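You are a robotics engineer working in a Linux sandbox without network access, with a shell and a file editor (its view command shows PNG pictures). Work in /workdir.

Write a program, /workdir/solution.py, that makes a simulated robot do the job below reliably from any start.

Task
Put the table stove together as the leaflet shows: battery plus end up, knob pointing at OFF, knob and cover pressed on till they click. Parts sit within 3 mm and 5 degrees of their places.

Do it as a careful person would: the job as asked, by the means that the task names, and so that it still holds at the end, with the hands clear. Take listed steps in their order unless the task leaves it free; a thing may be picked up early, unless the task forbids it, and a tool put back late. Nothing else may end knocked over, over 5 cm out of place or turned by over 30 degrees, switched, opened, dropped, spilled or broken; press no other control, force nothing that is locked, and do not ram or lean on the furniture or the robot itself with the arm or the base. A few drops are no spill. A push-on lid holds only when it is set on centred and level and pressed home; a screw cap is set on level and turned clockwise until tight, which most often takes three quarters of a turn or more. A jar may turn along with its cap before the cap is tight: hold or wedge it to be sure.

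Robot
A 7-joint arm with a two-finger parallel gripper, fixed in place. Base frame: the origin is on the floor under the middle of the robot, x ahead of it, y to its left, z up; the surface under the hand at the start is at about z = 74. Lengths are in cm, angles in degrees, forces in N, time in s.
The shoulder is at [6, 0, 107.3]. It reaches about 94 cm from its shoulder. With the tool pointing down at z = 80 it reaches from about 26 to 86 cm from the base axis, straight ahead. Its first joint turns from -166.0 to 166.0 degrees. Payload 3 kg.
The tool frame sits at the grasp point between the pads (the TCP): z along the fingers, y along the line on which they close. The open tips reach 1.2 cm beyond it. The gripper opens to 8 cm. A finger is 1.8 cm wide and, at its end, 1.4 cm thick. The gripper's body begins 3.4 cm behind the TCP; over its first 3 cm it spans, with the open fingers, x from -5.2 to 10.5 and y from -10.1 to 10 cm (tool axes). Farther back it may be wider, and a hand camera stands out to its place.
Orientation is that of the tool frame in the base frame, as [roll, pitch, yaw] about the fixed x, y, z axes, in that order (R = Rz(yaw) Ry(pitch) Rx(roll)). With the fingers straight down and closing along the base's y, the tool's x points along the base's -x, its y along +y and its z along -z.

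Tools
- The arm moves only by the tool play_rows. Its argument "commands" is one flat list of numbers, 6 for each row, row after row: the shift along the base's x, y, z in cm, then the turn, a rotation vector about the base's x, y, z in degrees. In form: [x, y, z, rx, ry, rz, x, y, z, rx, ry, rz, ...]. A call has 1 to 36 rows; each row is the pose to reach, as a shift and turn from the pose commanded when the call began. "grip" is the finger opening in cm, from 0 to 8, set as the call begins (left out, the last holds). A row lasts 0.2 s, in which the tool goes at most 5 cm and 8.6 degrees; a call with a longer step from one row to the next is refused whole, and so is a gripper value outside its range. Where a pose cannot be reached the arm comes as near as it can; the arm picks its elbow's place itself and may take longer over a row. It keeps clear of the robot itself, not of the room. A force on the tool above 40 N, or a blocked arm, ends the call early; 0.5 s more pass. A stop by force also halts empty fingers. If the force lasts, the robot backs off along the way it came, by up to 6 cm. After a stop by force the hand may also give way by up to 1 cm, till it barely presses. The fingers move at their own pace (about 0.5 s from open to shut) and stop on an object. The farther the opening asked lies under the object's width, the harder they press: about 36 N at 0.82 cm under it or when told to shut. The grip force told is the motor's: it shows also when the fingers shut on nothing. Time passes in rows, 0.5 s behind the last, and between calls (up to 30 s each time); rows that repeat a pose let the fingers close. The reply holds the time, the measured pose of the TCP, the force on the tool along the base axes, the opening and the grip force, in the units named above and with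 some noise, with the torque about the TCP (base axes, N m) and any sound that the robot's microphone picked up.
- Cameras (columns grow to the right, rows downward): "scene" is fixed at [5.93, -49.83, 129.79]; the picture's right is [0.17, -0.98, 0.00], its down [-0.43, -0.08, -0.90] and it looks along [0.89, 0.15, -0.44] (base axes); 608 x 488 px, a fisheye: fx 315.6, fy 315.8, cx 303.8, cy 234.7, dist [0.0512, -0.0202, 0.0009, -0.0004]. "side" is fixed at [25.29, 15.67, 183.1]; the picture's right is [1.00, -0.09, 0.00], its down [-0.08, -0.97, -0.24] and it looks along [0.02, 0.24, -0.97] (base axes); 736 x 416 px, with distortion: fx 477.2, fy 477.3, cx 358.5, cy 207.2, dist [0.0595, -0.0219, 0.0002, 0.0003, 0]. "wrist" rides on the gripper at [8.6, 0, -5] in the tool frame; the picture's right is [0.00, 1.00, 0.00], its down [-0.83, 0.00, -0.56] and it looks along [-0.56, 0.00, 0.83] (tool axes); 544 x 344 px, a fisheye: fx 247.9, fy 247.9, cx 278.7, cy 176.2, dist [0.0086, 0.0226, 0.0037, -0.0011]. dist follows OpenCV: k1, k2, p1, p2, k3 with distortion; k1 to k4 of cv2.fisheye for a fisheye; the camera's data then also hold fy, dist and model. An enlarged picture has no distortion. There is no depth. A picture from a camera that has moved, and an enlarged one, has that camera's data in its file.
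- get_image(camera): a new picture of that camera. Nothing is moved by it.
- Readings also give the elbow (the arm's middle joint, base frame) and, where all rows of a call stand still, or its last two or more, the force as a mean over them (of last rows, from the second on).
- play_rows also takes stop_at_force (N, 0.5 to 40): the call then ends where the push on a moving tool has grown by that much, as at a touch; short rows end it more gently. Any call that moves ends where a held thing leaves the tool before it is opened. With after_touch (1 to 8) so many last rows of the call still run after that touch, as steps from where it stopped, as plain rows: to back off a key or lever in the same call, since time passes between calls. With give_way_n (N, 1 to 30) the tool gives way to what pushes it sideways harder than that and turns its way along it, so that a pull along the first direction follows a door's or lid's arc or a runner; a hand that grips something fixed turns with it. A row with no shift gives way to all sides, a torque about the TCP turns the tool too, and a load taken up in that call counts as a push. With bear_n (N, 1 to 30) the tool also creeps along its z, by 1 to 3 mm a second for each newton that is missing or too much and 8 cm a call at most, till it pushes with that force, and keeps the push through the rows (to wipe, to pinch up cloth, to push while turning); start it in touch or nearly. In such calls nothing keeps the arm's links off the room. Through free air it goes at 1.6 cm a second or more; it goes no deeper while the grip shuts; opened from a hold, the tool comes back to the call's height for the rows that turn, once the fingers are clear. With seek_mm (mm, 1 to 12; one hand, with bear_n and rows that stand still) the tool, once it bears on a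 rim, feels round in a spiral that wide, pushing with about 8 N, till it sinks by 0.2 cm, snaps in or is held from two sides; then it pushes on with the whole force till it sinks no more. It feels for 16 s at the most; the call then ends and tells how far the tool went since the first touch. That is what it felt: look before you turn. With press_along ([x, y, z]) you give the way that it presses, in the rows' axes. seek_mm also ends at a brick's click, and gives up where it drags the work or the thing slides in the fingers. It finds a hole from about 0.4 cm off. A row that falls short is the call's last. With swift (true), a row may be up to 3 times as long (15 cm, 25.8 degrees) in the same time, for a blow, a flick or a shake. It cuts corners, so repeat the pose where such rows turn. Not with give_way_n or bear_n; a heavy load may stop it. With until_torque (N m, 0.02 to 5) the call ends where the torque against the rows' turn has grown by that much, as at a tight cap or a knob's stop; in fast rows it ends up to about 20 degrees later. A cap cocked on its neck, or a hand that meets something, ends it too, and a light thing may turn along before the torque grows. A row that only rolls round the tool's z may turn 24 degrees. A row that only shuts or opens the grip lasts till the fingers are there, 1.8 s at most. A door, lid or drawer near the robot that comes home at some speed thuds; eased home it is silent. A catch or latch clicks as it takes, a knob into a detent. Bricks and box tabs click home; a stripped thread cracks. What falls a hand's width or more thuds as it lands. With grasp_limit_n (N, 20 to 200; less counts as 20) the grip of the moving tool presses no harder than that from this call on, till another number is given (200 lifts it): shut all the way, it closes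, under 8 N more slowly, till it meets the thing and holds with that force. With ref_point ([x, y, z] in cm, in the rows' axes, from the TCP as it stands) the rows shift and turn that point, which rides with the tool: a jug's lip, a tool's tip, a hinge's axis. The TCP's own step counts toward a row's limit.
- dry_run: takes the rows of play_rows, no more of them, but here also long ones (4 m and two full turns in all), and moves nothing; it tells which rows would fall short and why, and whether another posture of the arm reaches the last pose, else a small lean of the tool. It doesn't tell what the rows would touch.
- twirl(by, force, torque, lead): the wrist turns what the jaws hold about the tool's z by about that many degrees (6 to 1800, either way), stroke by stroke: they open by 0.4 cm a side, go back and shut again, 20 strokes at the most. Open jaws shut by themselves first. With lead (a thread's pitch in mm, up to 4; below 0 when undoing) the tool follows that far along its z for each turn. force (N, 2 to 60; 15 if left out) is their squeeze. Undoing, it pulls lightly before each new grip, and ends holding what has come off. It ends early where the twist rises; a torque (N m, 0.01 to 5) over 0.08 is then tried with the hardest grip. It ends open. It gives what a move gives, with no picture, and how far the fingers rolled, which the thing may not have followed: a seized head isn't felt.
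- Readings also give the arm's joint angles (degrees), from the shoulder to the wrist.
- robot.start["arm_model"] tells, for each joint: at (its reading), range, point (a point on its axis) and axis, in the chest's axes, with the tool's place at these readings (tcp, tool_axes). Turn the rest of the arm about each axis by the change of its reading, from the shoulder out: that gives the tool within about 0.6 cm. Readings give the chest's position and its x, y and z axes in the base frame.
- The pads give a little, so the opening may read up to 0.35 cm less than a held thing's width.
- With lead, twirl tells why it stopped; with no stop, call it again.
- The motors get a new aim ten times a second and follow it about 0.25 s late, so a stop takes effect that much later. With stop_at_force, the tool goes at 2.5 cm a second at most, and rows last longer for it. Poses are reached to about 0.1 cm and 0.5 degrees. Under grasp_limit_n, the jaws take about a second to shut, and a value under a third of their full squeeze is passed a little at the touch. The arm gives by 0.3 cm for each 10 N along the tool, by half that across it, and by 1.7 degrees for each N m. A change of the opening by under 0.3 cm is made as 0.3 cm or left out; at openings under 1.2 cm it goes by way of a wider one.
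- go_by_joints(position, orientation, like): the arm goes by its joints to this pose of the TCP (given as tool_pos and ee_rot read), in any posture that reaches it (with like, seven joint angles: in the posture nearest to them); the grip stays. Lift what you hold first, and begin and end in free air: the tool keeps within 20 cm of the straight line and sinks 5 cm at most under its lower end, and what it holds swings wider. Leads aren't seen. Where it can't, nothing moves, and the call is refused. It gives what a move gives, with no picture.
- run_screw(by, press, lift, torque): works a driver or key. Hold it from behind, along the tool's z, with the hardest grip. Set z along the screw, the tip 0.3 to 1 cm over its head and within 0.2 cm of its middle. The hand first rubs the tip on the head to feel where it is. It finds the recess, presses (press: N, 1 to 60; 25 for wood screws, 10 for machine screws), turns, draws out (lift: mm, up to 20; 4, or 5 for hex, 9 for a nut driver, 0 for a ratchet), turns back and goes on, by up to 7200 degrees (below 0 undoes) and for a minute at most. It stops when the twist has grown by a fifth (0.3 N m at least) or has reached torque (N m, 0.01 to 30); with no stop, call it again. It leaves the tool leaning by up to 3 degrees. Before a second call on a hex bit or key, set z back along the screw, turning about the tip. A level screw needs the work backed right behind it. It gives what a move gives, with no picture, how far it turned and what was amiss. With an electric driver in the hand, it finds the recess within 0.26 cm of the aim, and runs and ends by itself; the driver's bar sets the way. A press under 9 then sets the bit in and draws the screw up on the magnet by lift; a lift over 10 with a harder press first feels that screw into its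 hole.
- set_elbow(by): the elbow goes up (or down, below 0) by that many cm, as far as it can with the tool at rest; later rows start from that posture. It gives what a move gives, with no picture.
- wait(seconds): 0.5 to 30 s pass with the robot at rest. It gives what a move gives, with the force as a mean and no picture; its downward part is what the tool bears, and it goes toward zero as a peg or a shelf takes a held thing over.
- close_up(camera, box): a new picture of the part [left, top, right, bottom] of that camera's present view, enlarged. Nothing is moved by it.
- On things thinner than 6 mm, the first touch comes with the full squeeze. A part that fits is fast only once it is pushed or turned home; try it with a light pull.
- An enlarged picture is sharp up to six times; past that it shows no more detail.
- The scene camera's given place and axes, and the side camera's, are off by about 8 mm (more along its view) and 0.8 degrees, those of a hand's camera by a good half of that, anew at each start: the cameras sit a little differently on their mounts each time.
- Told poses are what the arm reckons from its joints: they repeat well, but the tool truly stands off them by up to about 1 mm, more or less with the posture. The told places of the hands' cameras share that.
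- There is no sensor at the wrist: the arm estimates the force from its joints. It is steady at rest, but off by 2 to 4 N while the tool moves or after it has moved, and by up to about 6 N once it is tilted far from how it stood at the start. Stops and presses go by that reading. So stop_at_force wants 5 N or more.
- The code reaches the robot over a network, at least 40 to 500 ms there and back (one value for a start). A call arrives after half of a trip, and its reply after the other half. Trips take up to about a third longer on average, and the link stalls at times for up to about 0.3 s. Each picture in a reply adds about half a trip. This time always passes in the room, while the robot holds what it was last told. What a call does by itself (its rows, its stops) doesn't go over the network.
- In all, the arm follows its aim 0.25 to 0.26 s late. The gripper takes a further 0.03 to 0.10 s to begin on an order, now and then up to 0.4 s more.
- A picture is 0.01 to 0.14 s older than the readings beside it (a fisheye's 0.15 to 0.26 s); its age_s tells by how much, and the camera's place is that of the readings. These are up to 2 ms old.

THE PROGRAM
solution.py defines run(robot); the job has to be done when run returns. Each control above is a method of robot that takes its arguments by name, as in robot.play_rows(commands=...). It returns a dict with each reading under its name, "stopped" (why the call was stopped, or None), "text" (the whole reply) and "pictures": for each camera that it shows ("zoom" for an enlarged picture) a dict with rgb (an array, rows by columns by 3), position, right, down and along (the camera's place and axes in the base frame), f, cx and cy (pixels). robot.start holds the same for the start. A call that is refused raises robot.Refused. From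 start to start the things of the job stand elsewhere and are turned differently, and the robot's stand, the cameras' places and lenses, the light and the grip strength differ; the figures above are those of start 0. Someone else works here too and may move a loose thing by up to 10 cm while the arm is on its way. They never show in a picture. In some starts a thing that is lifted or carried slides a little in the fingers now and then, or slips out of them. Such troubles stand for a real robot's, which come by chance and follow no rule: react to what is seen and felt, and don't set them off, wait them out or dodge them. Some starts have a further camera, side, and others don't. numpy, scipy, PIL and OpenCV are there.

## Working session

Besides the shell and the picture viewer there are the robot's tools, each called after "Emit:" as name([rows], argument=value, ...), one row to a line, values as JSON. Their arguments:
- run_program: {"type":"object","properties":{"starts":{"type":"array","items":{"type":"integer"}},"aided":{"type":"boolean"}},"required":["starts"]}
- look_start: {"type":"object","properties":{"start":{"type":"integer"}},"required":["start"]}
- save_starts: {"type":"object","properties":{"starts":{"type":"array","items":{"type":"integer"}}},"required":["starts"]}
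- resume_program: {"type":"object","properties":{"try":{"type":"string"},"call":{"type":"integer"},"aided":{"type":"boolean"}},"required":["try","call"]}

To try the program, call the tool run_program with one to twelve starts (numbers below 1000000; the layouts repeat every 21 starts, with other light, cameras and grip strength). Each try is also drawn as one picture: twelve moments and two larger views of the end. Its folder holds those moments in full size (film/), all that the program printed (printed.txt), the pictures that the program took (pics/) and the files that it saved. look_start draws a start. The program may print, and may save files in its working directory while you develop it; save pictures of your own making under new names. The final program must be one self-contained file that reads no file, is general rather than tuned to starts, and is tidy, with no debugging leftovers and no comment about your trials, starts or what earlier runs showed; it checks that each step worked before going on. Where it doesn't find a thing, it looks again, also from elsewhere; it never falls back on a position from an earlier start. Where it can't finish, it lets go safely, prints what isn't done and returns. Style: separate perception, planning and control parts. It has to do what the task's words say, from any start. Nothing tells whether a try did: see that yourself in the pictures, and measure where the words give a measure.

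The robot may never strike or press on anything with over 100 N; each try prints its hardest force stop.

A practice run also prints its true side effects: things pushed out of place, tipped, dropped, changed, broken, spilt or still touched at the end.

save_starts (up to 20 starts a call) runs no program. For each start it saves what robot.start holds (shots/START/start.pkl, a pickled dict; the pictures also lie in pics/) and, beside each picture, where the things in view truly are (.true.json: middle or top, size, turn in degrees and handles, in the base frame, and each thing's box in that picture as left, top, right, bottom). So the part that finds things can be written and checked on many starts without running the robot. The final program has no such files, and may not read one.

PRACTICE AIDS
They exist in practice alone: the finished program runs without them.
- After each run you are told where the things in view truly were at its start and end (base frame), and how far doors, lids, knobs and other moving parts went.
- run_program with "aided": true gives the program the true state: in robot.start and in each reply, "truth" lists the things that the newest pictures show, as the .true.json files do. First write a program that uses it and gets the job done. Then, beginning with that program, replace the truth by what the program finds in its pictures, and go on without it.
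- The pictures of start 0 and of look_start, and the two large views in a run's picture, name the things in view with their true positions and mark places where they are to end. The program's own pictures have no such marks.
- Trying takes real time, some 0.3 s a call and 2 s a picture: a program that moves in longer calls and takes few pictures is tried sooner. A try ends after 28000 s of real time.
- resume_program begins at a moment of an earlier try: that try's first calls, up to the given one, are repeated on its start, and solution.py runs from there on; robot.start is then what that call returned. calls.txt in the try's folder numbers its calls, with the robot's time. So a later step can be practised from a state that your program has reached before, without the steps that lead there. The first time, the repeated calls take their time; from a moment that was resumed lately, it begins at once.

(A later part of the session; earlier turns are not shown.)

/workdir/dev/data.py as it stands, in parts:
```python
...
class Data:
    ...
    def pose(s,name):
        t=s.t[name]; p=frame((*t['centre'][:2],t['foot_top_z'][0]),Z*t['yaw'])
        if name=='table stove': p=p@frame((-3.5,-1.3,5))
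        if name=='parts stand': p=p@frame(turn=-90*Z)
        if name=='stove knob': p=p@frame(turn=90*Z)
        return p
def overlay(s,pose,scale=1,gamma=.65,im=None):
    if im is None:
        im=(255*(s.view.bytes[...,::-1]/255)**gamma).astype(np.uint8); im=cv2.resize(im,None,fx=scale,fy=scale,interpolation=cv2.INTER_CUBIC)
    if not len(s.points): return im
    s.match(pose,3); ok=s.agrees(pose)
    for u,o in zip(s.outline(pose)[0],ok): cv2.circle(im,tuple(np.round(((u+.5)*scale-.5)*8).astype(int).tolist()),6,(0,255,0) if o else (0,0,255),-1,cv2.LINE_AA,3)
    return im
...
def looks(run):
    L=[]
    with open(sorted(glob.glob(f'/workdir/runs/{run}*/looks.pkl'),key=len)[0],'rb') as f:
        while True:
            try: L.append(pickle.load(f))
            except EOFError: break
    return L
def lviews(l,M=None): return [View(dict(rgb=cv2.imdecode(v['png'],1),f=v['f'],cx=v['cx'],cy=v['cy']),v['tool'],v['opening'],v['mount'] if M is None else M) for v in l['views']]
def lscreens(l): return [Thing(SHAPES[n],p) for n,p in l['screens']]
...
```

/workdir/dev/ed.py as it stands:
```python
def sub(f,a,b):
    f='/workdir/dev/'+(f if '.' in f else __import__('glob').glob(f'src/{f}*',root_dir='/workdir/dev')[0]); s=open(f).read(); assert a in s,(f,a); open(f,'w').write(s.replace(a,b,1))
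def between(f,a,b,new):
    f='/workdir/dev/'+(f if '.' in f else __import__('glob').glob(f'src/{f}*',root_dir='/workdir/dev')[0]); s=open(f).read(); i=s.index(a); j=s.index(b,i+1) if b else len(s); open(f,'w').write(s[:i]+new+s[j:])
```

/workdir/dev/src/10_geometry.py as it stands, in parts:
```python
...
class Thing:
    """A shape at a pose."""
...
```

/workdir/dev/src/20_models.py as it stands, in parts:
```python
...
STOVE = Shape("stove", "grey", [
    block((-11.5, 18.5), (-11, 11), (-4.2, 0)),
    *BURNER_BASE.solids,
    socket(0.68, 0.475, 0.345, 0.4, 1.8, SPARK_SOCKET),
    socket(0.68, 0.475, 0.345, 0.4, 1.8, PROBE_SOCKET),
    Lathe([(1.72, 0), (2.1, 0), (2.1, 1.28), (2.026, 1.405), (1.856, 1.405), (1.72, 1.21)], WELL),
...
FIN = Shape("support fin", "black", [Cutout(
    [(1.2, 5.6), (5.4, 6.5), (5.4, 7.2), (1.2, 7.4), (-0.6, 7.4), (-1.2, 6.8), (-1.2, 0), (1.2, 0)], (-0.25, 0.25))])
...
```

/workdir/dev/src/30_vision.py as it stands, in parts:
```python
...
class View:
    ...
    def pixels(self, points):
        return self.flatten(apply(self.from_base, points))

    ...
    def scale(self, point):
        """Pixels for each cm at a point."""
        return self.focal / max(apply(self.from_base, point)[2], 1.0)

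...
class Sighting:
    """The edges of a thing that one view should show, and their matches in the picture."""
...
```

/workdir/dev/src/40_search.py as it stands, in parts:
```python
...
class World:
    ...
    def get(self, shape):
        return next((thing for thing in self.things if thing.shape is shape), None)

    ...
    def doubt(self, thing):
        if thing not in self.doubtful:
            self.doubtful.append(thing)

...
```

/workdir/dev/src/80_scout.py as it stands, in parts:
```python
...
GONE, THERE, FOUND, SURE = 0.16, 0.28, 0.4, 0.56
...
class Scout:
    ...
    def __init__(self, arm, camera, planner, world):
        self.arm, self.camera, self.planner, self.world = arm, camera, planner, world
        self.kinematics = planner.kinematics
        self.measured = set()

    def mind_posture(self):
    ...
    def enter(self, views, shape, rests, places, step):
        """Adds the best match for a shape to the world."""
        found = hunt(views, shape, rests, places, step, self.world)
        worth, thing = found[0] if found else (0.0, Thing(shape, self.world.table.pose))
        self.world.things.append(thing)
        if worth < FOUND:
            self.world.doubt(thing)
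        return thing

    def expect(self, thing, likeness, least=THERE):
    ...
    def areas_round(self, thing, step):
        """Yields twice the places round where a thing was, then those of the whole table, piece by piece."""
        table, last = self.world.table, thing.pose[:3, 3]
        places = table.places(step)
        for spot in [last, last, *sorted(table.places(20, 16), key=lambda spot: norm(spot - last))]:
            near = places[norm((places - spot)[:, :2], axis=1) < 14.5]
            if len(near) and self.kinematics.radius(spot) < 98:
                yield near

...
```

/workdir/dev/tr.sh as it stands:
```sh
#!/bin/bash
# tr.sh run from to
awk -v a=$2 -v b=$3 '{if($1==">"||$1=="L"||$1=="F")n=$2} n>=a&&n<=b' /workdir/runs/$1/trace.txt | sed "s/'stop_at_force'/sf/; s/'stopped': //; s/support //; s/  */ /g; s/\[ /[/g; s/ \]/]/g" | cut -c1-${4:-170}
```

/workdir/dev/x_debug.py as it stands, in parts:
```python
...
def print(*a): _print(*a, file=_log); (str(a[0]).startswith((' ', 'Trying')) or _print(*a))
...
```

View /workdir/tmp/m.jpg

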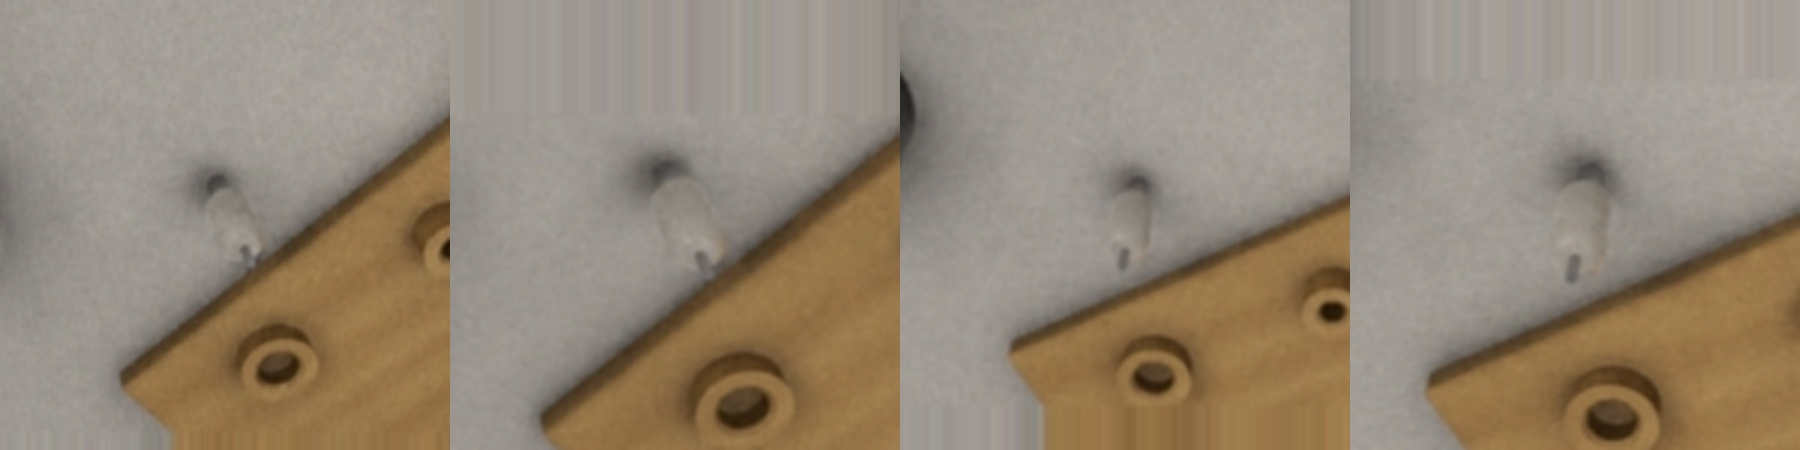

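```bash
cd /workdir/dev; python - <<'E'
from ed import *
sub('80','''        self.measured = set()
''','''        self.measured, self.leads = set(), {}
''')
sub('80','''        if worth < FOUND:
            self.world.doubt(thing)
        return thing
''','''        self.leads[thing] = [other.pose[:3, 3] for promise, other in found[1:4] if promise > 0.6 * worth]
        if worth < FOUND:
            self.world.doubt(thing)
        return thing
''')
sub('80','''"""Adds the best match for a shape to the world."""''','''"""Adds the best match for a shape to the world, and keeps the places of close rivals as leads."""''')
sub('80','''"""Yields twice the places round where a thing was, then those of the whole table, piece by piece."""
        table, last = self.world.table, thing.pose[:3, 3]
        places = table.places(step)
        for spot in [last, last, *sorted(table.places(20, 16), key=lambda spot: norm(spot - last))]:
''','''"""Yields twice the places round where a thing was, then round its leads, then all over the table."""
        table, last = self.world.table, thing.pose[:3, 3]
        places, spots = table.places(step), sorted(table.places(20, 16), key=lambda spot: norm(spot - last))
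        for spot in [last, last, *self.leads.pop(thing, []), *spots]:
''')
E
python t_find.py 037_start59:59,82;  ./tr.sh 037_start52 440 700 190
```

```text
037_start59 | 59 0.33!>0.27!/0.27 11s | 82 0.35!>0.25!/0.25 7s
 > 440 t=919 n=2 [34.7 47.06 85.35] F [-0.9 1.7 -0.2] w 6.57 40.4 
 > 441 t=921 n=4 {'grip': 7.57} [34.71 47.09 85.41] F [-1.6 2.9 1.3] w 7.52 0.1 
 > 442 t=924 n=11 [34.64 46.86 93.32] F [-0.4 -0.1 0.2] w 7.56 0.0 
 > 443 t=928 n=15 [34.44 47.64 95.87] F [-0.7 1.2 0.8] w 7.56 0.0 
 > 446 t=936 n=21 [33.88 48.37 95.89] F [-1. 0.9 0.1] w 7.56 0.0 
 L 448 fit_base stove 0.64 [0. -0.02 -0.] [-0. 0. -0.] err [-0.03 -0.01 -0.04] yaw -45.0 tilt 0 0.0
 L 448 on_seats fin 0.69 [0.02 -0.06 -0.05] [0.6 0.1 0.2] err [0.01 -0.08 -0.18] yaw 90.0 tilt 0 0.3
 G fin cost 0.0 w 6.6 open 8.0 roll 67 pitch -0 (0.4s)
 > 449 t=944 n=22 [68.57 22.12 89.74] F [-1.6 0.5 -1.1] w 7.56 0.2 
 > 450 t=945 n=1 [68.57 22.13 89.75] F [-1.6 0.4 -1.1] w 7.56 0.1 
 > 451 t=947 n=4 {'grip': 8.0} [68.57 22.13 89.75] F [-1.5 0.4 -1.1] w 7.94 0.0 
 L 455 look_at fin 0.65 [0.16 -0.03 0.] [0. -0. -0.1] err [-0.11 0.03 0.01] yaw 42.0 tilt 0 0.0
 > 456 t=956 n=20 {sf: 8} [68.44 22.19 81.76] F [-0.4 0.9 0.1] w 7.94 0.0 
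 L 458 look_at fin 0.64 [-0.15 0.09 0.] [-0. -0. 3.1] err [-0.02 0.07 0.] yaw 42.0 tilt 0 0.0
 > 459 t=960 n=4 {'grip': 0} [68.44 22.2 81.78] F [-1. 0.3 -0.1] w 6.54 40.2 
 > 460 t=962 n=7 [68.45 22.2 83.56] F [-1.1 1.1 -0.9] w 6.54 40.3 
 L 462 look_in_hand fin 0.48 [0.03 0.13 -0.03] [-0.9 0.2 -0.2] err [-0.08 0.02 -0.03] yaw 42.0 tilt 1 0.9
 L 462 look_in_hand fin 0.63 [-0.01 0.15 0.14] [-1.1 0. -2.9] err [0.02 -0.08 -0.21] yaw 42.0 tilt 1 1.1
 > 463 t=986 n=22 {sf: 10} [27.03 39.41 89.44] F [0.5 0.8 -1.9] w 6.5 37.9 
 > 464 t=988 n=3 {sf: 10} [27.04 39.39 89.45] F [0.5 0.6 -1.6] w 6.5 37.9 
 L 467 fit_base stove 0.77 [0.01 -0.05 0.] [-0. -0. -0.] err [0.02 -0.02 -0.05] yaw -45.0 tilt 0 0.0
 L 469 look_in_hand fin 0.03 [0. 0. -0.] [-0. 0. 0.] err [-0.27 0.16 0.28] yaw 180.0 tilt 5 0.2
 L 469 look_in_hand fin 0.77 [-0.08 -0.47 0.51] [3.9 -1.8 -1.] err [-0.04 0.15 -0.09] yaw 180.0 tilt 5 4.3
 > 470 t=995 n=6 {sf: 8} [27.14 39.45 88.3] F [0.8 1.4 -2.] w 6.5 38.4 
 L 473 fit_base stove 0.80 [0.01 0.01 -0.03] [-0. 0. 0.1] err [0. -0.03 -0.01] yaw -45.0 tilt 0 0.0
 L 475 look_in_hand fin 0.75 [-0. -0.01 0.] [0.1 0. 0.1] err [-0.08 0.11 -0.03] yaw 179.0 tilt 2 0.2
 L 475 look_in_hand fin 0.76 [-0.02 -0.02 -0.01] [0.2 -0.3 0.2] err [-0.07 0.1 -0.01] yaw 179.0 tilt 2 0.5
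 > 476 t=1002 n=5 {sf: 8} [27.1 39.46 88.35] F [0.3 1.6 -2.] w 6.5 37.7 
 > 477 t=1005 n=21 {sf: 7} [27.16 39.49 87.87] F [0.6 1.2 -0.8] w 6.5 37.8 {'row 8: FORCE; LINE'}
 > 478 t=1007 n=19 {sf: 10} [27.15 39.5 87.84] F [0.9 1.2 -0.7] w 6.5 38.2 {'row 5: FORCE; LINE'}
 > 479 t=1024 n=4 {'bear_n': 10, 'seek_mm': 3, 'press_along': [0, 0, -1]} [26.91 39.63 87.79] F [-1.3 -1.3 6.7] w 6.5 38.0 {'the tool went since the first touch': [-0.24, 0.16, -0.05]}
 > 480 t=1027 n=19 {sf: 13} [26.9 39.68 87.77] F [-0.7 -0.7 1.4] w 6.5 38.4 {'row 7: FORCE; LINE'}
 > 481 t=1029 n=18 {sf: 16} [26.93 39.56 87.75] F [-1.4 0.1 1.3] w 6.5 38.9 {'row 7: FORCE; LINE'}
Trying again: the fin did not find its seat.
 > 482 t=1031 n=7 [27.09 39.56 91.68] F [-0.5 0.3 -2.2] w 6.5 38.5 
 L 484 look_in_hand fin 0.67 [0. 0.04 -0.02] [-0.2 0. -0.4] err [-0.08 0.43 -0.14] yaw 179.0 tilt 7 0.4
 L 484 look_in_hand fin 0.88 [0.72 0. -0.07] [0.1 6.4 0.6] err [-0.06 0.11 -0.09] yaw 179.0 tilt 7 6.4
 > 485 t=1036 n=6 {sf: 10} [27.13 39.29 89.88] F [-0.4 -0.8 -0.5] w 6.5 38.6 
 L 488 fit_base stove 0.80 [-0.02 -0.02 0.04] [-0. -0. -0.] err [0.02 -0.01 -0.06] yaw -45.0 tilt 0 0.0
 L 490 look_in_hand fin 0.87 [0.02 -0. -0.] [0. 0.2 0.] err [-0.1 0.02 -0.09] yaw 178.0 tilt 1 0.3
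 L 490 look_in_hand fin 0.87 [0.06 -0.01 0.02] [0.2 0.9 0.4] err [-0.1 0.02 -0.11] yaw 178.0 tilt 1 1.1
 > 491 t=1044 n=8 {sf: 8} [27.1 39.32 88.33] F [0.7 0. -0.6] w 6.5 38.3 
 > 492 t=1046 n=4 [27.19 39.38 88.3] F [0.6 -0.4 -0.6] w 6.5 38.5 
 L 495 fit_base stove 0.80 [0. 0.03 -0.] [-0. -0. 0.] err [-0.01 -0.01 -0.05] yaw -45.0 tilt 0 0.1
 L 497 look_in_hand fin 0.76 [-0.01 0. 0.] [0. -0.1 0.1] err [-0.04 0.11 -0.08] yaw 178.0 tilt 1 0.3
 L 497 look_in_hand fin 0.76 [-0.02 0. 0.01] [0.1 -0. 0.2] err [-0.04 0.11 -0.08] yaw 178.0 tilt 1 0.3
 > 498 t=1053 n=5 {sf: 8} [27.19 39.38 88.3] F [0.6 -0.5 -0.6] w 6.5 38.6 
 > 499 t=1055 n=22 {sf: 7} [27.16 39.37 87.78] F [0.8 0.1 1.2] w 6.5 39.0 {'row 8: FORCE; LINE'}
 > 500 t=1057 n=19 {sf: 10} [27.18 39.4 87.77] F [1.1 -0.8 -0.8] w 6.5 38.8 {'row 5: FORCE; LINE'}
 > 501 t=1075 n=4 {'bear_n': 10, 'seek_mm': 3, 'press_along': [0, 0, -1]} [26.92 39.5 87.66] F [0.1 -2.1 8.] w 6.54 39.7 {'the tool went since the first touch': [-0.24, 0.13, -0.11]}
 > 502 t=1077 n=18 {sf: 13} [26.98 39.61 87.59] F [-1.7 -0.1 0.] w 6.54 38.8 {'row 7: FORCE; LINE'}
 > 503 t=1079 n=18 {sf: 16} [26.9 39.62 87.57] F [-0.5 1.6 -0.5] w 6.54 38.7 {'row 8: FORCE; LINE'}
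Trying again: the fin did not find its seat.
 > 504 t=1082 n=7 [27.05 39.51 91.57] F [0. -0.1 -1.5] w 6.54 38.3 
 L 506 look_in_hand fin 0.09 [0. 0.01 -0.] [-0.1 0. 0.] err [0.01 0.56 -0.32] yaw 178.0 tilt 9 0.0
 L 506 look_in_hand fin 0.87 [1.06 0.11 -0.36] [-0.7 9.7 1.1] err [-0.04 0.07 -0.13] yaw 178.0 tilt 9 9.7
 > 507 t=1086 n=6 {sf: 10} [27.08 39.32 89.61] F [0. 0.8 -1.2] w 6.54 38.9 
 L 510 fit_base stove 0.74 [0.04 0.02 -0.] [-0. 0. -0.] err [-0.03 -0.05 -0.06] yaw -45.0 tilt 0 0.1
 L 512 look_in_hand fin 0.87 [0. 0. -0.] [0. 0. 0.] err [-0.07 0.03 -0.09] yaw 179.0 tilt 0 0.4
 L 512 look_in_hand fin 0.87 [0. -0. -0.01] [0.1 -0. 0.1] err [-0.07 0.02 -0.08] yaw 179.0 tilt 0 0.3
 > 513 t=1094 n=8 {sf: 8} [27.1 39.3 88.12] F [-0.2 0.7 -0.4] w 6.54 38.7 
 L 516 fit_base stove 0.72 [-0.03 -0.02 -0.] [-0. -0. 0.] err [-0.01 -0.01 -0.05] yaw -45.0 tilt 0 0.1
 L 518 look_in_hand fin 0.77 [-0.01 -0. 0.] [0. -0. 0.] err [-0.05 0.01 -0.1] yaw 179.0 tilt 0 0.3
 L 518 look_in_hand fin 0.76 [-0.05 0. 0.01] [-0. -0.6 -0.] err [-0.05 0.02 -0.09] yaw 179.0 tilt 0 0.3
 > 519 t=1101 n=5 {sf: 8} [27.1 39.3 88.1] F [-0.3 0.7 -0.6] w 6.54 38.5 
 > 520 t=1106 n=22 {sf: 7} [27.14 39.33 86.03] F [-0.4 1.6 1.6] w 6.54 38.5 {'row 19: FORCE; LINE'}
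 > 521 t=1107 n=2 [27.14 39.33 86.03] F [-0.1 1.5 1.] w 6.54 38.6 
 > 522 t=1109 n=4 {'grip': 7.54} [27.14 39.33 86.03] F [-0.2 1.2 0.9] w 7.52 0.2 
 > 523 t=1112 n=11 [27.37 39.33 93.99] F [-2.4 0.5 0.2] w 7.52 0.0 
 > 524 t=1115 n=9 [25.92 38.91 95.89] F [-0.7 1.2 -0.3] w 7.52 0.1 
 > 527 t=1123 n=21 [25.26 39.66 95.83] F [-0.8 -0.4 -0.7] w 7.52 0.0 
 L 529 fit_base stove 0.63 [-0.01 0.02 -0.03] [0. 0. 0.] err [-0.02 0.01 -0.02] yaw -45.0 tilt 0 0.1
 L 529 on_seats fin 0.63 [-0.02 -0.05 0.01] [0.5 -0.2 0.2] err [-0.07 -0.07 -0.1] yaw 179.0 tilt 0 0.0
 > 530 t=1131 n=22 [33.65 40.19 100.02] F [-1.3 1.6 0.2] w 7.52 0.0 
 > 533 t=1139 n=22 [32.88 43.82 100.] F [-2.4 0.2 0.7] w 7.52 0.1 
 L 539 fit_base stove 0.73 [0.02 0.01 -0.05] [0. 0. 0.1] err [-0.04 -0. 0.03] yaw -45.0 tilt 0 0.0
 L 539 look_over fin 0.76 [0. 0. -0.] [0.1 -0.1 -0.1] err [-0.03 -0.08 -0.05] yaw 0.0 tilt 0 0.2
 L 539 look_over fin 0.65 [-0.02 0. 0.11] [0.2 0. -0.] err [0.01 -0.06 -0.21] yaw 90.0 tilt 0 0.4
 L 539 look_over fin 0.67 [-0. 0. 0.] [0. -0.3 0.1] err [-0.1 -0.07 -0.04] yaw 179.0 tilt 0 0.2
 > 540 t=1151 n=22 [34.55 47.65 95.94] F [-0.2 0.7 0.3] w 7.52 0.1 
 > 541 t=1152 n=1 [34.54 47.64 95.94] F [-0.2 0.7 0.4] w 7.52 0.1 
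 > 544 t=1160 n=21 [33.95 48.4 95.97] F [0. 0.1 -1.2] w 7.52 0.1 
 L 546 fit_base stove 0.63 [0. -0.03 0.08] [-0. 0. 0.] err [-0.03 -0.03 -0.04] yaw -45.0 tilt 0 0.1
 L 546 on_seats fin 0.68 [0.02 -0.04 -0.02] [0.5 0.2 0.1] err [0.03 -0.1 -0.28] yaw 90.0 tilt 0 0.0
 G fin cost 0.4 w 6.6 open 8.0 roll -117 pitch -10 (0.4s)
 > 547 t=1168 n=22 [54.56 32.21 89.87] F [-1.3 -0.2 -0.7] w 7.52 0.0 
 > 548 t=1173 n=20 [72.05 18.47 89.9] F [-1.8 0.6 0.2] w 7.52 0.0 
 > 549 t=1175 n=4 {'grip': 8.0} [72.05 18.47 89.9] F [-1.9 0.6 0.3] w 8.02 0.0 
 L 553 look_at fin 0.74 [-0. 0.04 0.] [-0.2 0. 1.] err [-0.03 -0.02 0.] yaw 42.0 tilt 0 0.0
 > 554 t=1184 n=20 {sf: 8} [71.95 18.44 81.89] F [0.6 -0.1 0.5] w 8.02 0.0 
 L 556 look_at fin 0.62 [0.03 0.02 0.01] [0.1 -0. -0.7] err [-0.01 -0.07 0.] yaw 42.0 tilt 0 0.0
 > 557 t=1188 n=4 {'grip': 0} [71.94 18.43 81.9] F [0.7 -0.3 0.4] w 6.54 39.8 
 > 558 t=1190 n=7 [71.93 18.44 83.62] F [1. -0.7 -1.1] w 6.54 40.1 
 L 562 look_in_hand fin 0.56 [-0.02 0.01 -0.] [0. -0.1 -0.2] err [-0.04 -0.09 -0.01] yaw 42.0 tilt 1 0.1
 L 562 look_in_hand fin 0.78 [-0.17 -0.07 0.05] [0.4 -0.5 0.8] err [-0.1 0.06 -0.11] yaw 42.0 tilt 1 0.7
 > 563 t=1208 n=22 {sf: 10} [43.79 28.68 87.62] F [1.1 0. -3.3] w 6.54 40.2 
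 > 564 t=1214 n=10 {sf: 10} [34.46 31.97 89.41] F [1.3 0.1 -0.8] w 6.54 39.9 
 L 567 fit_base stove 0.76 [0.03 0.05 -0.04] [0. -0. -0.] err [-0.04 0.02 0.01] yaw -45.0 tilt 0 0.0
 L 569 look_in_hand fin 0.75 [-0.04 -0.01 -0.01] [0. -0.3 -0.] err [0.05 -0.06 -0.09] yaw -90.0 tilt 1 0.3
 L 569 look_in_hand fin 0.76 [-0.12 -0.03 -0.01] [0.2 -0.8 0.1] err [0.1 -0.07 -0.11] yaw -90.0 tilt 1 0.7
 > 570 t=1222 n=7 {sf: 8} [34.44 32.1 88.04] F [-0.6 0.4 -0.5] w 6.54 39.9 
 L 573 fit_base stove 0.77 [0.02 0.01 0.02] [0. -0. 0.1] err [-0.06 0.02 -0.01] yaw -45.0 tilt 0 0.1
 L 575 look_in_hand fin 0.70 [-0.02 -0.01 -0.] [0.1 -0.2 -0.2] err [0.04 -0.02 -0.07] yaw -90.0 tilt 1 0.3
 L 575 look_in_hand fin 0.71 [-0.11 -0.02 -0.04] [0.2 -1.1 0.] err [0.08 -0.03 -0.06] yaw -90.0 tilt 1 1.2
 > 576 t=1229 n=5 {sf: 8} [34.45 32.1 88.02] F [-0.6 0.4 -0.6] w 6.54 40.2 
 > 577 t=1231 n=21 {sf: 7} [34.45 32.09 87.51] F [-0.1 -0.9 0.5] w 6.54 40.0 {'row 8: FORCE; LINE'}
 > 578 t=1233 n=19 {sf: 10} [34.49 32.1 87.51] F [-0.3 -1.1 0.9] w 6.54 40.8 {'row 5: FORCE; LINE'}
 > 579 t=1251 n=4 {'bear_n': 10, 'seek_mm': 3, 'press_along': [0, 0, -1]} [34.69 31.93 87.45] F [-0.7 1.8 4.8] w 6.54 39.9 {'the tool went since the first touch': [0.23, -0.17, -0.06]}
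 > 580 t=1253 n=18 {sf: 13} [34.66 31.9 87.43] F [-1.4 2. 0.7] w 6.54 40.1 {'row 6: FORCE; LINE'}
 > 581 t=1255 n=18 {sf: 16} [34.64 31.86 87.41] F [-1.9 0.8 1.5] w 6.54 40.8 {'row 7: FORCE; LINE'}
Trying again: the fin did not find its seat.
 > 582 t=1257 n=7 [34.52 31.79 91.4] F [-0.9 0.1 -1.7] w 6.54 40.4 
 L 584 look_in_hand fin 0.34 [0.01 -0.05 -0.01] [0.3 0. 0.1] err [0.29 -0.05 -0.21] yaw -90.0 tilt 7 0.5
 L 584 look_in_hand fin 0.80 [0.7 0.02 0.13] [-0.2 7.4 -0.2] err [0.05 -0.01 -0.22] yaw -90.0 tilt 7 7.7
 > 585 t=1262 n=6 {sf: 10} [34.09 31.96 89.56] F [-1.5 0. -0.4] w 6.54 40.0 
 L 588 fit_base stove 0.77 [0.01 -0.01 0.01] [0. 0. -0.] err [-0.07 0.02 -0.01] yaw -45.0 tilt 0 0.1
 L 590 look_in_hand fin 0.82 [-0.01 0. 0.] [-0. -0. -0.] err [0.04 -0.06 -0.16] yaw -89.0 tilt 0 0.4
 L 590 look_in_hand fin 0.82 [0.01 0.01 -0.02] [-0.1 -0.2 -0.1] err [0.01 -0.05 -0.14] yaw -89.0 tilt 0 0.3
 > 591 t=1270 n=8 {sf: 8} [34.08 31.99 88.06] F [-0.5 1.3 -0.3] w 6.54 40.1 
 > 592 t=1272 n=4 [34.16 32.06 88.03] F [-0.4 1.5 -0.2] w 6.54 40.5 
 L 595 fit_base stove 0.76 [0. 0. 0.] [0. -0. 0.] err [-0.08 0.02 -0.01] yaw -45.0 tilt 0 0.1
 L 597 look_in_hand fin 0.74 [0. -0. 0.] [-0. 0. -0.] err [0.12 -0.06 -0.18] yaw -89.0 tilt 0 0.4
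 L 597 look_in_hand fin 0.70 [-0.05 -0. -0.07] [-0. -1.2 0.1] err [0.1 -0.06 -0.12] yaw -89.0 tilt 0 0.9
 > 598 t=1279 n=5 {sf: 8} [34.16 32.06 88.03] F [-0.4 1.5 -0.2] w 6.54 40.4 
 > 599 t=1281 n=21 {sf: 7} [34.17 32.09 87.41] F [-0.3 0.8 -0.7] w 6.54 40.0 {'row 8: FORCE; LINE'}
 > 600 t=1283 n=18 {sf: 10} [34.2 32.11 87.41] F [-0.3 0.8 -0.4] w 6.54 39.5 {'row 5: FORCE; LINE'}
 > 601 t=1301 n=4 {'bear_n': 10, 'seek_mm': 3, 'press_along': [0, 0, -1]} [34.43 31.93 87.42] F [0.1 3.5 6.4] w 6.54 40.1 {'the tool went since the first touch': [0.24, -0.19, -0.02]}
 > 602 t=1303 n=18 {sf: 13} [34.34 31.89 87.37] F [-2. 0.6 2.5] w 6.54 40.1 {'row 6: FORCE; LINE'}
 > 603 t=1305 n=18 {sf: 16} [34.35 31.87 87.38] F [-1.3 0.1 2.2] w 6.54 40.2 {'row 7: FORCE; LINE'}
Trying again: the fin did not find its seat.
 > 604 t=1307 n=7 [34.28 31.81 91.31] F [-0.5 0.6 -1.2] w 6.5 39.3 
 L 606 look_in_hand fin 0.32 [-0.02 0.04 0.01] [-0.3 -0.1 -0.1] err [0.33 -0.21 0.1] yaw -90.0 tilt 5 0.6
 L 606 look_in_hand fin 0.82 [0.56 0.38 0.29] [-3.1 3. 0.8] err [-0.03 -0.05 -0.05] yaw -90.0 tilt 5 4.6
 > 607 t=1312 n=5 {sf: 10} [34.3 32.03 89.86] F [-0.2 0.6 -0.8] w 6.5 39.1 
 L 610 fit_base stove 0.77 [-0.03 0. -0.01] [0. 0. -0.] err [-0.05 0.02 -0.01] yaw -45.0 tilt 0 0.1
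 L 612 look_in_hand fin 0.82 [0. 0.01 0.01] [-0.1 -0. 0.1] err [0.07 -0.01 -0.01] yaw -89.0 tilt 1 0.6
 L 612 look_in_hand fin 0.83 [0.03 0.01 0.08] [-0.2 0.9 0.] err [0.09 -0.01 -0.07] yaw -89.0 tilt 1 1.6
 > 613 t=1320 n=8 {sf: 8} [34.29 32.01 88.21] F [-0.8 1.1 -1.] w 6.5 38.7 
 > 614 t=1321 n=4 [34.37 32.07 88.22] F [-1. 1.4 -0.9] w 6.5 39.1 
 L 617 fit_base stove 0.73 [0.02 0.01 -0.02] [0. 0. 0.] err [-0.07 0.03 0.02] yaw -45.0 tilt 0 0.2
 L 619 look_in_hand fin 0.71 [-0.01 -0. 0.01] [-0. -0.1 0.1] err [0.05 -0.07 -0.06] yaw -89.0 tilt 1 0.5
 L 619 look_in_hand fin 0.73 [-0.08 -0.02 0.04] [0.2 -0.3 0.2] err [0.11 -0.08 -0.1] yaw -89.0 tilt 1 0.3
 > 620 t=1328 n=5 {sf: 8} [34.38 32.07 88.26] F [-1.5 0.6 -1.1] w 6.5 39.3 
 > 621 t=1331 n=22 {sf: 7} [34.39 32.1 87.7] F [-1.4 0.7 -0.1] w 6.5 39.4 {'row 8: FORCE; LINE'}
 > 622 t=1333 n=19 {sf: 10} [34.48 32.14 87.66] F [-0.8 0.9 -0.1] w 6.5 39.2 {'row 5: FORCE; LINE'}
 > 623 t=1350 n=4 {'bear_n': 10, 'seek_mm': 3, 'press_along': [0, 0, -1]} [34.66 31.92 87.56] F [0.3 1.6 6.2] w 6.5 38.7 {'the tool went since the first touch': [0.25, -0.16, -0.11]}
 > 624 t=1352 n=18 {sf: 13} [34.62 31.86 87.53] F [-0.4 -0.2 -1.2] w 6.54 39.4 {'row 6: FORCE; LINE'}
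 > 625 t=1355 n=17 {sf: 16} [34.55 31.86 87.53] F [-0.8 1.5 1.2] w 6.54 39.0 {'row 7: FORCE; LINE'}
Trying again: the fin did not find its seat.
 > 626 t=1357 n=7 [34.51 32. 91.48] F [-0.4 0.4 -1.3] w 6.54 38.9 
 L 628 look_in_hand fin 0.05 [0. -0. 0.] [-0. 0. 0.] err [0.28 0.04 -0.2] yaw -89.0 tilt 8 0.7
 L 628 look_in_hand fin 0.83 [0.79 -0.1 -0.14] [0.7 7.5 -0.5] err [-0.02 -0.01 -0.09] yaw -89.0 tilt 8 8.2
 > 629 t=1370 n=22 {sf: 10} [56.52 29.73 85.26] F [-0.5 0.4 -0.8] w 6.54 39.4 
 > 630 t=1374 n=8 {sf: 10} [61.79 29.14 85.26] F [0.7 -0.2 -1.] w 6.54 39.0 J [-1 35 29 110 -15 40 -97]
 L 633 fit_base parts stand 0.63 [-0.07 0. 0.14] [0.1 -0. 0.5] err [-0.12 -0.02 -0.12] yaw -48.0 tilt 0 0.0
 L 635 look_in_hand fin 0.86 [0. 0. 0.] [-0. 0. -0.] err [-0.14 0.16 -0.12] yaw 43.0 tilt 0 0.2
 L 635 look_in_hand fin 0.86 [0. 0. -0.] [-0.1 -0. -0.] err [-0.13 0.15 -0.11] yaw 43.0 tilt 0 0.1
 > 636 t=1381 n=7 {sf: 8} [61.81 29.22 83.82] F [0.3 0.1 -0.6] w 6.54 39.1 J [-1 36 28 109 -16 39 -96]
 > 637 t=1383 n=4 [61.9 29.32 83.82] F [-0.1 0. -0.3] w 6.54 39.4 J [0 37 28 109 -16 39 -96]
 L 640 fit_base parts stand 0.62 [-0.01 -0.02 0.02] [0. -0. 0.] err [-0.11 0.01 -0.14] yaw -48.0 tilt 0 0.1
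 L 642 look_in_hand fin 0.85 [-0.02 -0. 0.] [-0. -0.1 -0.1] err [-0.13 0.14 -0.16] yaw 42.0 tilt 0 0.1
 L 642 look_in_hand fin 0.85 [-0.02 -0. -0.] [-0. -0.2 -0.1] err [-0.12 0.13 -0.15] yaw 42.0 tilt 0 0.1
 > 643 t=1390 n=5 {sf: 8} [61.9 29.32 83.82] F [-0.1 -0.1 -0.4] w 6.54 39.1 J [0 37 28 109 -16 39 -96]
 > 644 t=1395 n=20 {sf: 7} [61.98 29.4 81.96] F [-1.4 0.7 -0.7] w 6.54 38.6 {'row 19: FORCE; LINE'} J [0 39 27 108 -17 37 -96]
 > 645 t=1396 n=2 [61.98 29.4 81.96] F [-1.2 0.8 -1.] w 6.54 39.6 J [0 39 27 108 -17 37 -96]
 > 646 t=1398 n=4 {'grip': 7.54} [61.89 29.34 81.95] F [-0.7 1.6 -1.2] w 7.52 0.0 J [0 39 27 109 -17 37 -96]
 > 647 t=1401 n=11 [61.72 29.16 89.92] F [0.5 0.7 0.3] w 7.52 0.1 J [-3 30 32 110 -12 45 -98]
 > 648 t=1407 n=22 [62.29 29.86 91.78] F [-0.4 -0.9 0.] w 7.52 0.0 
 > 651 t=1414 n=21 [62.18 30.78 91.78] F [0.5 -0.9 0.9] w 7.52 0.1 
 L 653 fit_base parts stand 0.56 [0.02 -0.02 -0.04] [0. -0. 0.] err [-0.12 -0.01 -0.1] yaw -48.0 tilt 0 0.0
 L 653 on_seats fin 0.90 [0.05 -0.05 0.01] [0.5 0.6 0.1] err [-0.07 -0.02 -0.14] yaw 42.0 tilt 0 0.3
 G fin cost 0.4 w 6.6 open 8.0 roll 75 pitch 10 (0.4s)
 > 654 t=1420 n=9 [61.84 29.54 89.71] F [-2. 1.7 0.7] w 7.52 0.0 
 > 655 t=1421 n=4 {'grip': 8.0} [61.74 29.47 89.7] F [-2. 1.8 0.6] w 8.02 0.0 
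 L 659 look_at fin 0.92 [-0.01 0.01 0.01] [-0. -0. -0.1] err [-0.05 -0.03 -0.15] yaw 42.0 tilt 0 0.3
 > 660 t=1430 n=20 {sf: 8} [61.83 29.5 81.72] F [-1.7 -0.6 0.4] w 8.02 0.0 
 L 662 look_at fin 0.91 [-0.13 0.07 0.01] [0.1 0. 0.5] err [0.08 -0.07 -0.14] yaw 42.0 tilt 0 0.3
 > 663 t=1434 n=4 {'grip': 0} [61.83 29.5 81.72] F [-1.7 -0.8 0.5] w 6.54 39.4 
 > 664 t=1437 n=7 [61.8 29.47 83.5] F [-0.7 0. -1.8] w 6.54 40.1 
 L 666 look_in_hand fin 0.79 [0.05 0.03 -0.02] [-0.2 0.3 -0.3] err [0. -0.11 -0.16] yaw 42.0 tilt 0 0.2
 L 666 look_in_hand fin 0.79 [0.1 0.03 -0.04] [-0.3 0.3 -0.7] err [-0.02 -0.09 -0.15] yaw 42.0 tilt 0 0.2
 > 667 t=1448 n=22 {sf: 10} [45.51 31.01 88.8] F [0. 0.2 -0.2] w 6.54 39.6 J [3 10 33 142 6 24 -55]
 > 668 t=1454 n=17 {sf: 10} [34.61 32.1 89.36] F [-1. 0. -0.6] w 6.54 39.4 J [-1 2 47 146 9 40 -140]
 L 671 fit_base stove 0.79 [0.09 -0.02 0.04] [0. -0. -0.2] err [0.01 0.06 -0.04] yaw -45.0 tilt 0 0.1
 L 673 look_in_hand fin 0.06 [-0. -0.01 0.] [0.1 -0. 0.] err [-0.22 -0.12 0.11] yaw -91.0 tilt 2 0.1
 L 673 look_in_hand fin 0.86 [0.11 -0.29 0.29] [2.4 0.6 -0.3] err [-0.19 0.01 -0.11] yaw -91.0 tilt 2 2.4
 > 674 t=1461 n=7 {sf: 8} [34.73 32.16 88.03] F [0.3 -0.1 -0.3] w 6.54 38.9 J [0 6 46 144 3 40 -136]
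 L 677 fit_base stove 0.76 [-0.01 -0. 0.] [0. -0. 0.] err [-0. 0.06 -0.04] yaw -45.0 tilt 0 0.1
 L 679 look_in_hand fin 0.76 [-0.01 0. 0.] [0. -0. 0.] err [-0.21 -0.06 -0.13] yaw -91.0 tilt 0 0.2
 L 679 look_in_hand fin 0.76 [-0.01 0. 0.01] [0. -0. 0.] err [-0.22 -0.06 -0.13] yaw -91.0 tilt 0 0.1
 > 680 t=1468 n=5 {sf: 8} [34.73 32.16 88.04] F [0.3 -0.1 -0.4] w 6.54 39.4 J [0 6 46 144 3 40 -136]
 > 681 t=1473 n=21 {sf: 7} [34.71 32.15 85.97] F [-0.8 0.9 -0.3] w 6.54 38.7 {'row 19: FORCE; LINE'} J [1 10 44 144 -2 37 -132]
 > 682 t=1475 n=2 [34.71 32.15 85.97] F [-0.9 1. -0.4] w 6.54 39.7 J [1 10 44 144 -2 37 -132]
 > 683 t=1477 n=4 {'grip': 7.54} [34.71 32.15 85.97] F [-0.9 1.1 -0.3] w 7.52 0.0 J [1 10 44 144 -2 37 -132]
 > 684 t=1480 n=11 [34.7 32.51 93.98] F [0.7 1.8 0.] w 7.52 0.0 J [0 -5 46 142 12 51 -141]
 > 685 t=1481 n=0 {'by': 30} [34.7 32.51 93.98] F [0.6 1.8 0.1] w 7.52 0.0 {'out of reach, approached as far as the arm can': 'row 1'} J [0 -5 46 142 12 51 -141]
 > 686 t=1486 n=22 [34.48 30.43 93.98] F [0. -0.1 -0.2] w 7.52 0.0 J [-23 -17 71 145 19 52 -20]
 > 687 t=1488 n=4 [34.41 30.28 95.92] F [0.4 0.3 -0.9] w 7.52 0.0 J [-21 -20 68 143 21 58 -17]
 > 690 t=1492 n=0 {'by': 30} [34.41 30.38 95.92] F [0.7 0.4 0.2] w 7.52 0.1 {'out of reach, approached as far as the arm can': 'row 1'} J [11 -9 36 144 6 55 -5]
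 > 691 t=1497 n=18 [35.17 30.67 95.93] F [0.5 -0.4 1.4] w 7.52 0.0 J [19 -12 30 148 -6 44 -74]
 L 693 fit_base stove 0.69 [0.06 -0.01 -0.06] [-0. 0. 0.1] err [-0.03 0.01 0.02] yaw -45.0 tilt 0 0.1
 L 693 on_seats fin 0.60 [-0.03 0.04 0.01] [-0.4 -0.3 -0.1] err [-0.11 0.03 -0.08] yaw -90.0 tilt 0 0.3
 > 694 t=1504 n=19 [33.3 37.44 100.08] F [0.5 -0.4 -1.2] w 7.52 0.1 J [17 -5 36 132 3 62 -2]
 > 697 t=1508 n=0 {'by': 30} [33.3 37.44 100.07] F [0.5 -0.4 -1.2] w 7.52 0.0 {'out of reach, approached as far as the arm can': 'row 1'} J [17 -5 36 132 3 62 -2]
 > 698 t=1513 n=22 [32.61 41.09 100.08] F [-0.9 1.1 -0.2] w 7.52 0.1 J [15 -7 39 136 19 49 88]
 L 700 fit_base stove 0.77 [0.02 -0.01 -0.] [-0. -0. 0.] err [-0.03 -0. 0.02] yaw -45.0 tilt 0 0.1
 L 700 look_over fin 0.78 [0.01 0. -0.02] [-0.1 0. -0.1] err [-0.02 -0.08 -0.05] yaw 0.0 tilt 0 0.3
 L 700 look_over fin 0.66 [-0.01 0. 0.02] [0.1 -0.1 -0.1] err [-0.1 -0.06 -0.07] yaw 179.0 tilt 0 0.3
 L 700 look_over fin 0.71 [-0. -0. 0.] [0.2 0.2 0.3] err [0.02 -0.04 -0.22] yaw 90.0 tilt 0 0.3
 L 700 look_over fin 0.68 [0.01 -0. -0.07] [0.1 -0.2 -0.] err [-0.12 0.01 -0.] yaw -90.0 tilt 0 0.1
```

```bash
cd /workdir/dev; cat > t13.py <<'E'
from data import *
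np.set_printoptions(precision=2,suppress=True,linewidth=200)
run=sys.argv[1]; L=looks(run); R=[]
for n in map(int,sys.argv[2:]):
    l=[l for l in L if l['n']==n and l.get('who')=='look_in_hand'][0]; v=lviews(l)[0]; S=lscreens(l); st=next(t for t in S if t.shape is STOVE); t=Thing(FIN,l['after'])
    u=v.pixels(t.pose[:3,3]); k=3; h=int(2.2*v.scale(t.pose[:3,3])*k)
    a=cv2.resize((255*(v.bytes[...,::-1]/255)**.55).astype(np.uint8),None,fx=k,fy=k,interpolation=cv2.INTER_CUBIC)
    b=overlay(Sighting(v,st,[t]),st.pose,k,im=a.copy()); b=overlay(Sighting(v,t,[]),t.pose,k,im=b)
    R.append(np.vstack([cv2.resize(cv2.getRectSubPix(i,(2*h,int(1.4*h)),tuple(map(float,u*k))),(600,420),interpolation=cv2.INTER_AREA) for i in (a,b)]))
    print(n,v.scale(t.pose[:3,3]))
cv2.imwrite('/workdir/tmp/m.jpg',np.hstack(R))
E
python t13.py 037_start52 575 597 679
```

```text
575 33.581265370901995
597 34.88937094201379
679 37.56773979146613
```

View /workdir/tmp/m.jpg

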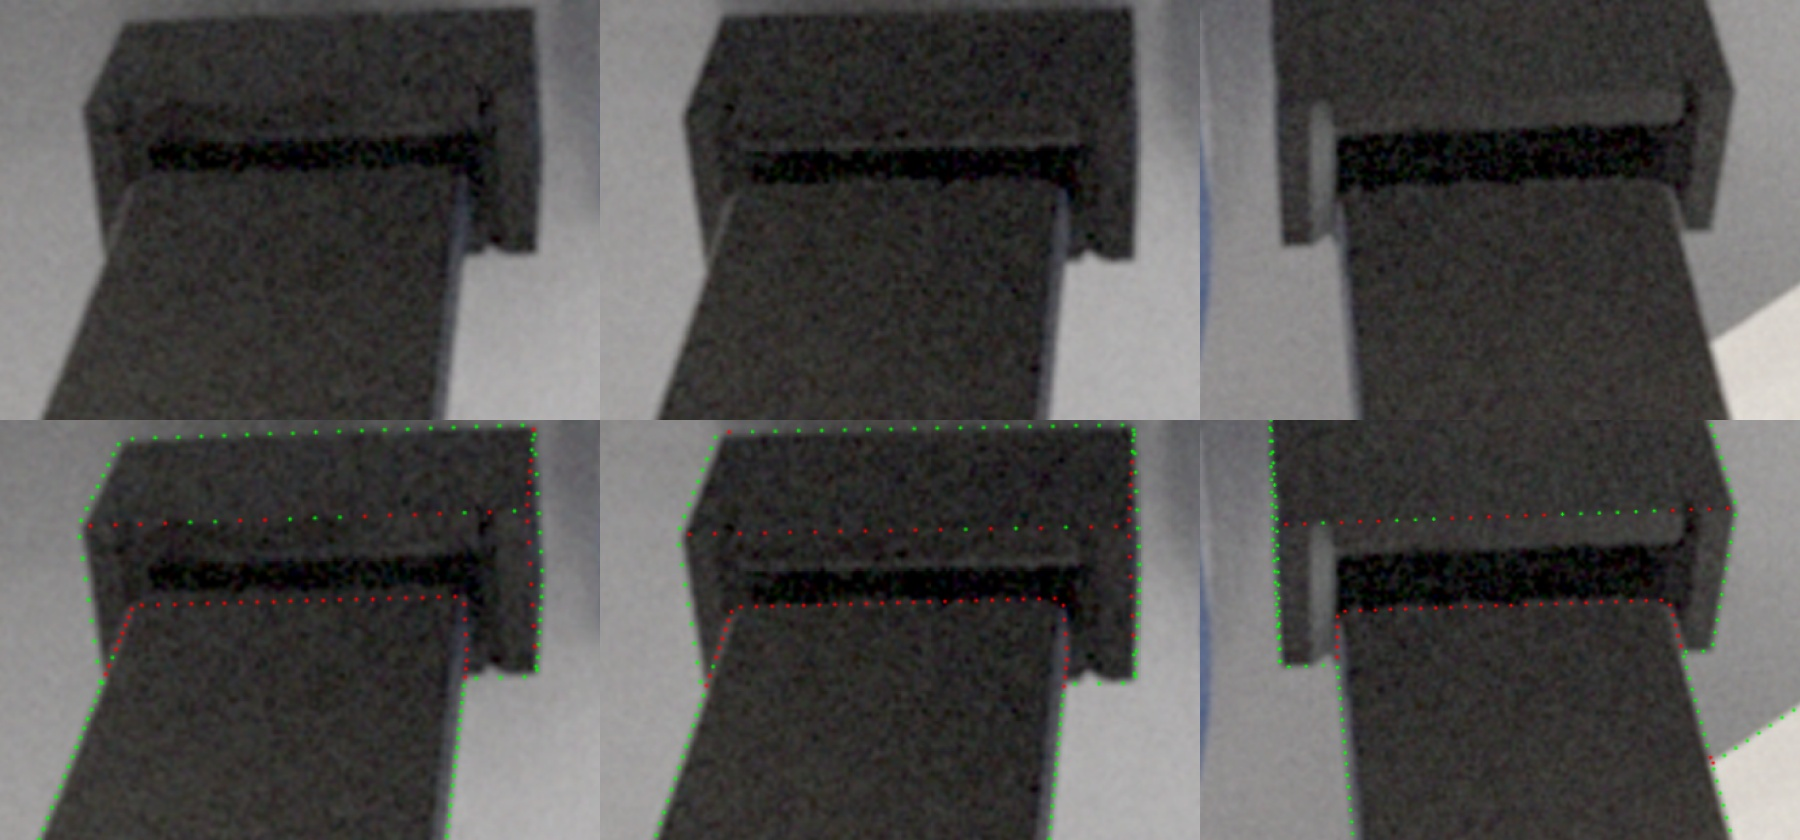

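```bash
cd /workdir/runs; python - <<'E'
import glob,re,collections
C=collections.Counter()
for f in sorted(glob.glob('0[2-3]*/trace.txt')):
    L=open(f).read().split('\n'); name=''
    for i,l in enumerate(L):
        m=re.search(r'look_in_hand (\D+) \d',l)
        if m: name=m[1]
        if 'seek_mm' in l:
            nxt='\n'.join(L[i+1:i+8]); k=nxt.find("'grip'"); b=nxt.find('Trying')
            ok=b<0 or 0<=k<b
            print(f[:-10],l.split()[1],name,'ok' if ok else 'FAIL',l[l.find('touch')+8:][:60])
E
```

```text
022_start0 341 centre cap ok [0.0, -0.24, -0.72]}
022_start0 384 centre cap ok [-0.04, -0.09, -0.51]}
022_start0 432 centre cap ok [-0.02, -0.32, -0.55]}
022_start1 257 centre cap ok [-0.17, 0.1, -0.47]}
022_start19 294 centre cap ok [-0.16, -0.14, -0.4]}
022_start19 402 support fin ok [-0.03, 0.24, -1.49]}
022_start5 276 centre cap ok [-0.04, -0.21, -0.68]}
022_start5 452 support fin FAIL [0.05, 0.26, -0.1]}
023_start6 352 support fin ok [0.06, 0.07, -1.48]}
023_start6 493 support fin FAIL [-0.29, 0.08, -0.11]}
023_start7 357 support fin ok [0.23, -0.16, -1.59]}
023_start8 318 support fin FAIL [-0.34, 0.08, -0.1]}
023_start8 340 support fin FAIL [-0.18, 0.22, -0.1]}
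023_start8 361 support fin FAIL [0.34, 0.0, 0.0]}
023_start8 382 support fin FAIL [0.14, 0.2, -0.12]}
023_start8 403 support fin FAIL [0.12, 0.18, -0.19]}
023_start8 496 support fin ok [-0.07, 0.12, -1.46]}
023_start9 525 support fin ok [-0.11, 0.23, -1.58]}
023_start9 635 support fin ok [0.12, -0.01, -1.59]}
024_start17 425 support fin ok [0.04, 0.31, -1.6]}
024_start18 317 support fin ok [0.08, 0.1, -1.63]}
031_start12 414 centre cap FAIL [0.06, -0.06, -0.3]}
031_start12 455 centre cap ok [-0.17, 0.12, -0.5]}
031_start13 424 centre cap FAIL [-0.05, -0.12, -0.79]}
031_start2 169 igniter ok [-0.02, -0.03, -1.21]} J [  19   61   46   83  -24  100 -153
031_start2 1028 support fin ok [0.02, 0.0, -1.77]}
035_start50 322 centre cap ok [-0.21, -0.07, -0.57]}
035_start50 436 support fin FAIL [0.15, 0.13, -0.1]}
037_start52 479 support fin FAIL [-0.24, 0.16, -0.05]}
037_start52 501 support fin FAIL [-0.24, 0.13, -0.11]}
037_start52 579 support fin FAIL [0.23, -0.17, -0.06]}
037_start52 601 support fin FAIL [0.24, -0.19, -0.02]}
037_start52 623 support fin FAIL [0.25, -0.16, -0.11]}
```

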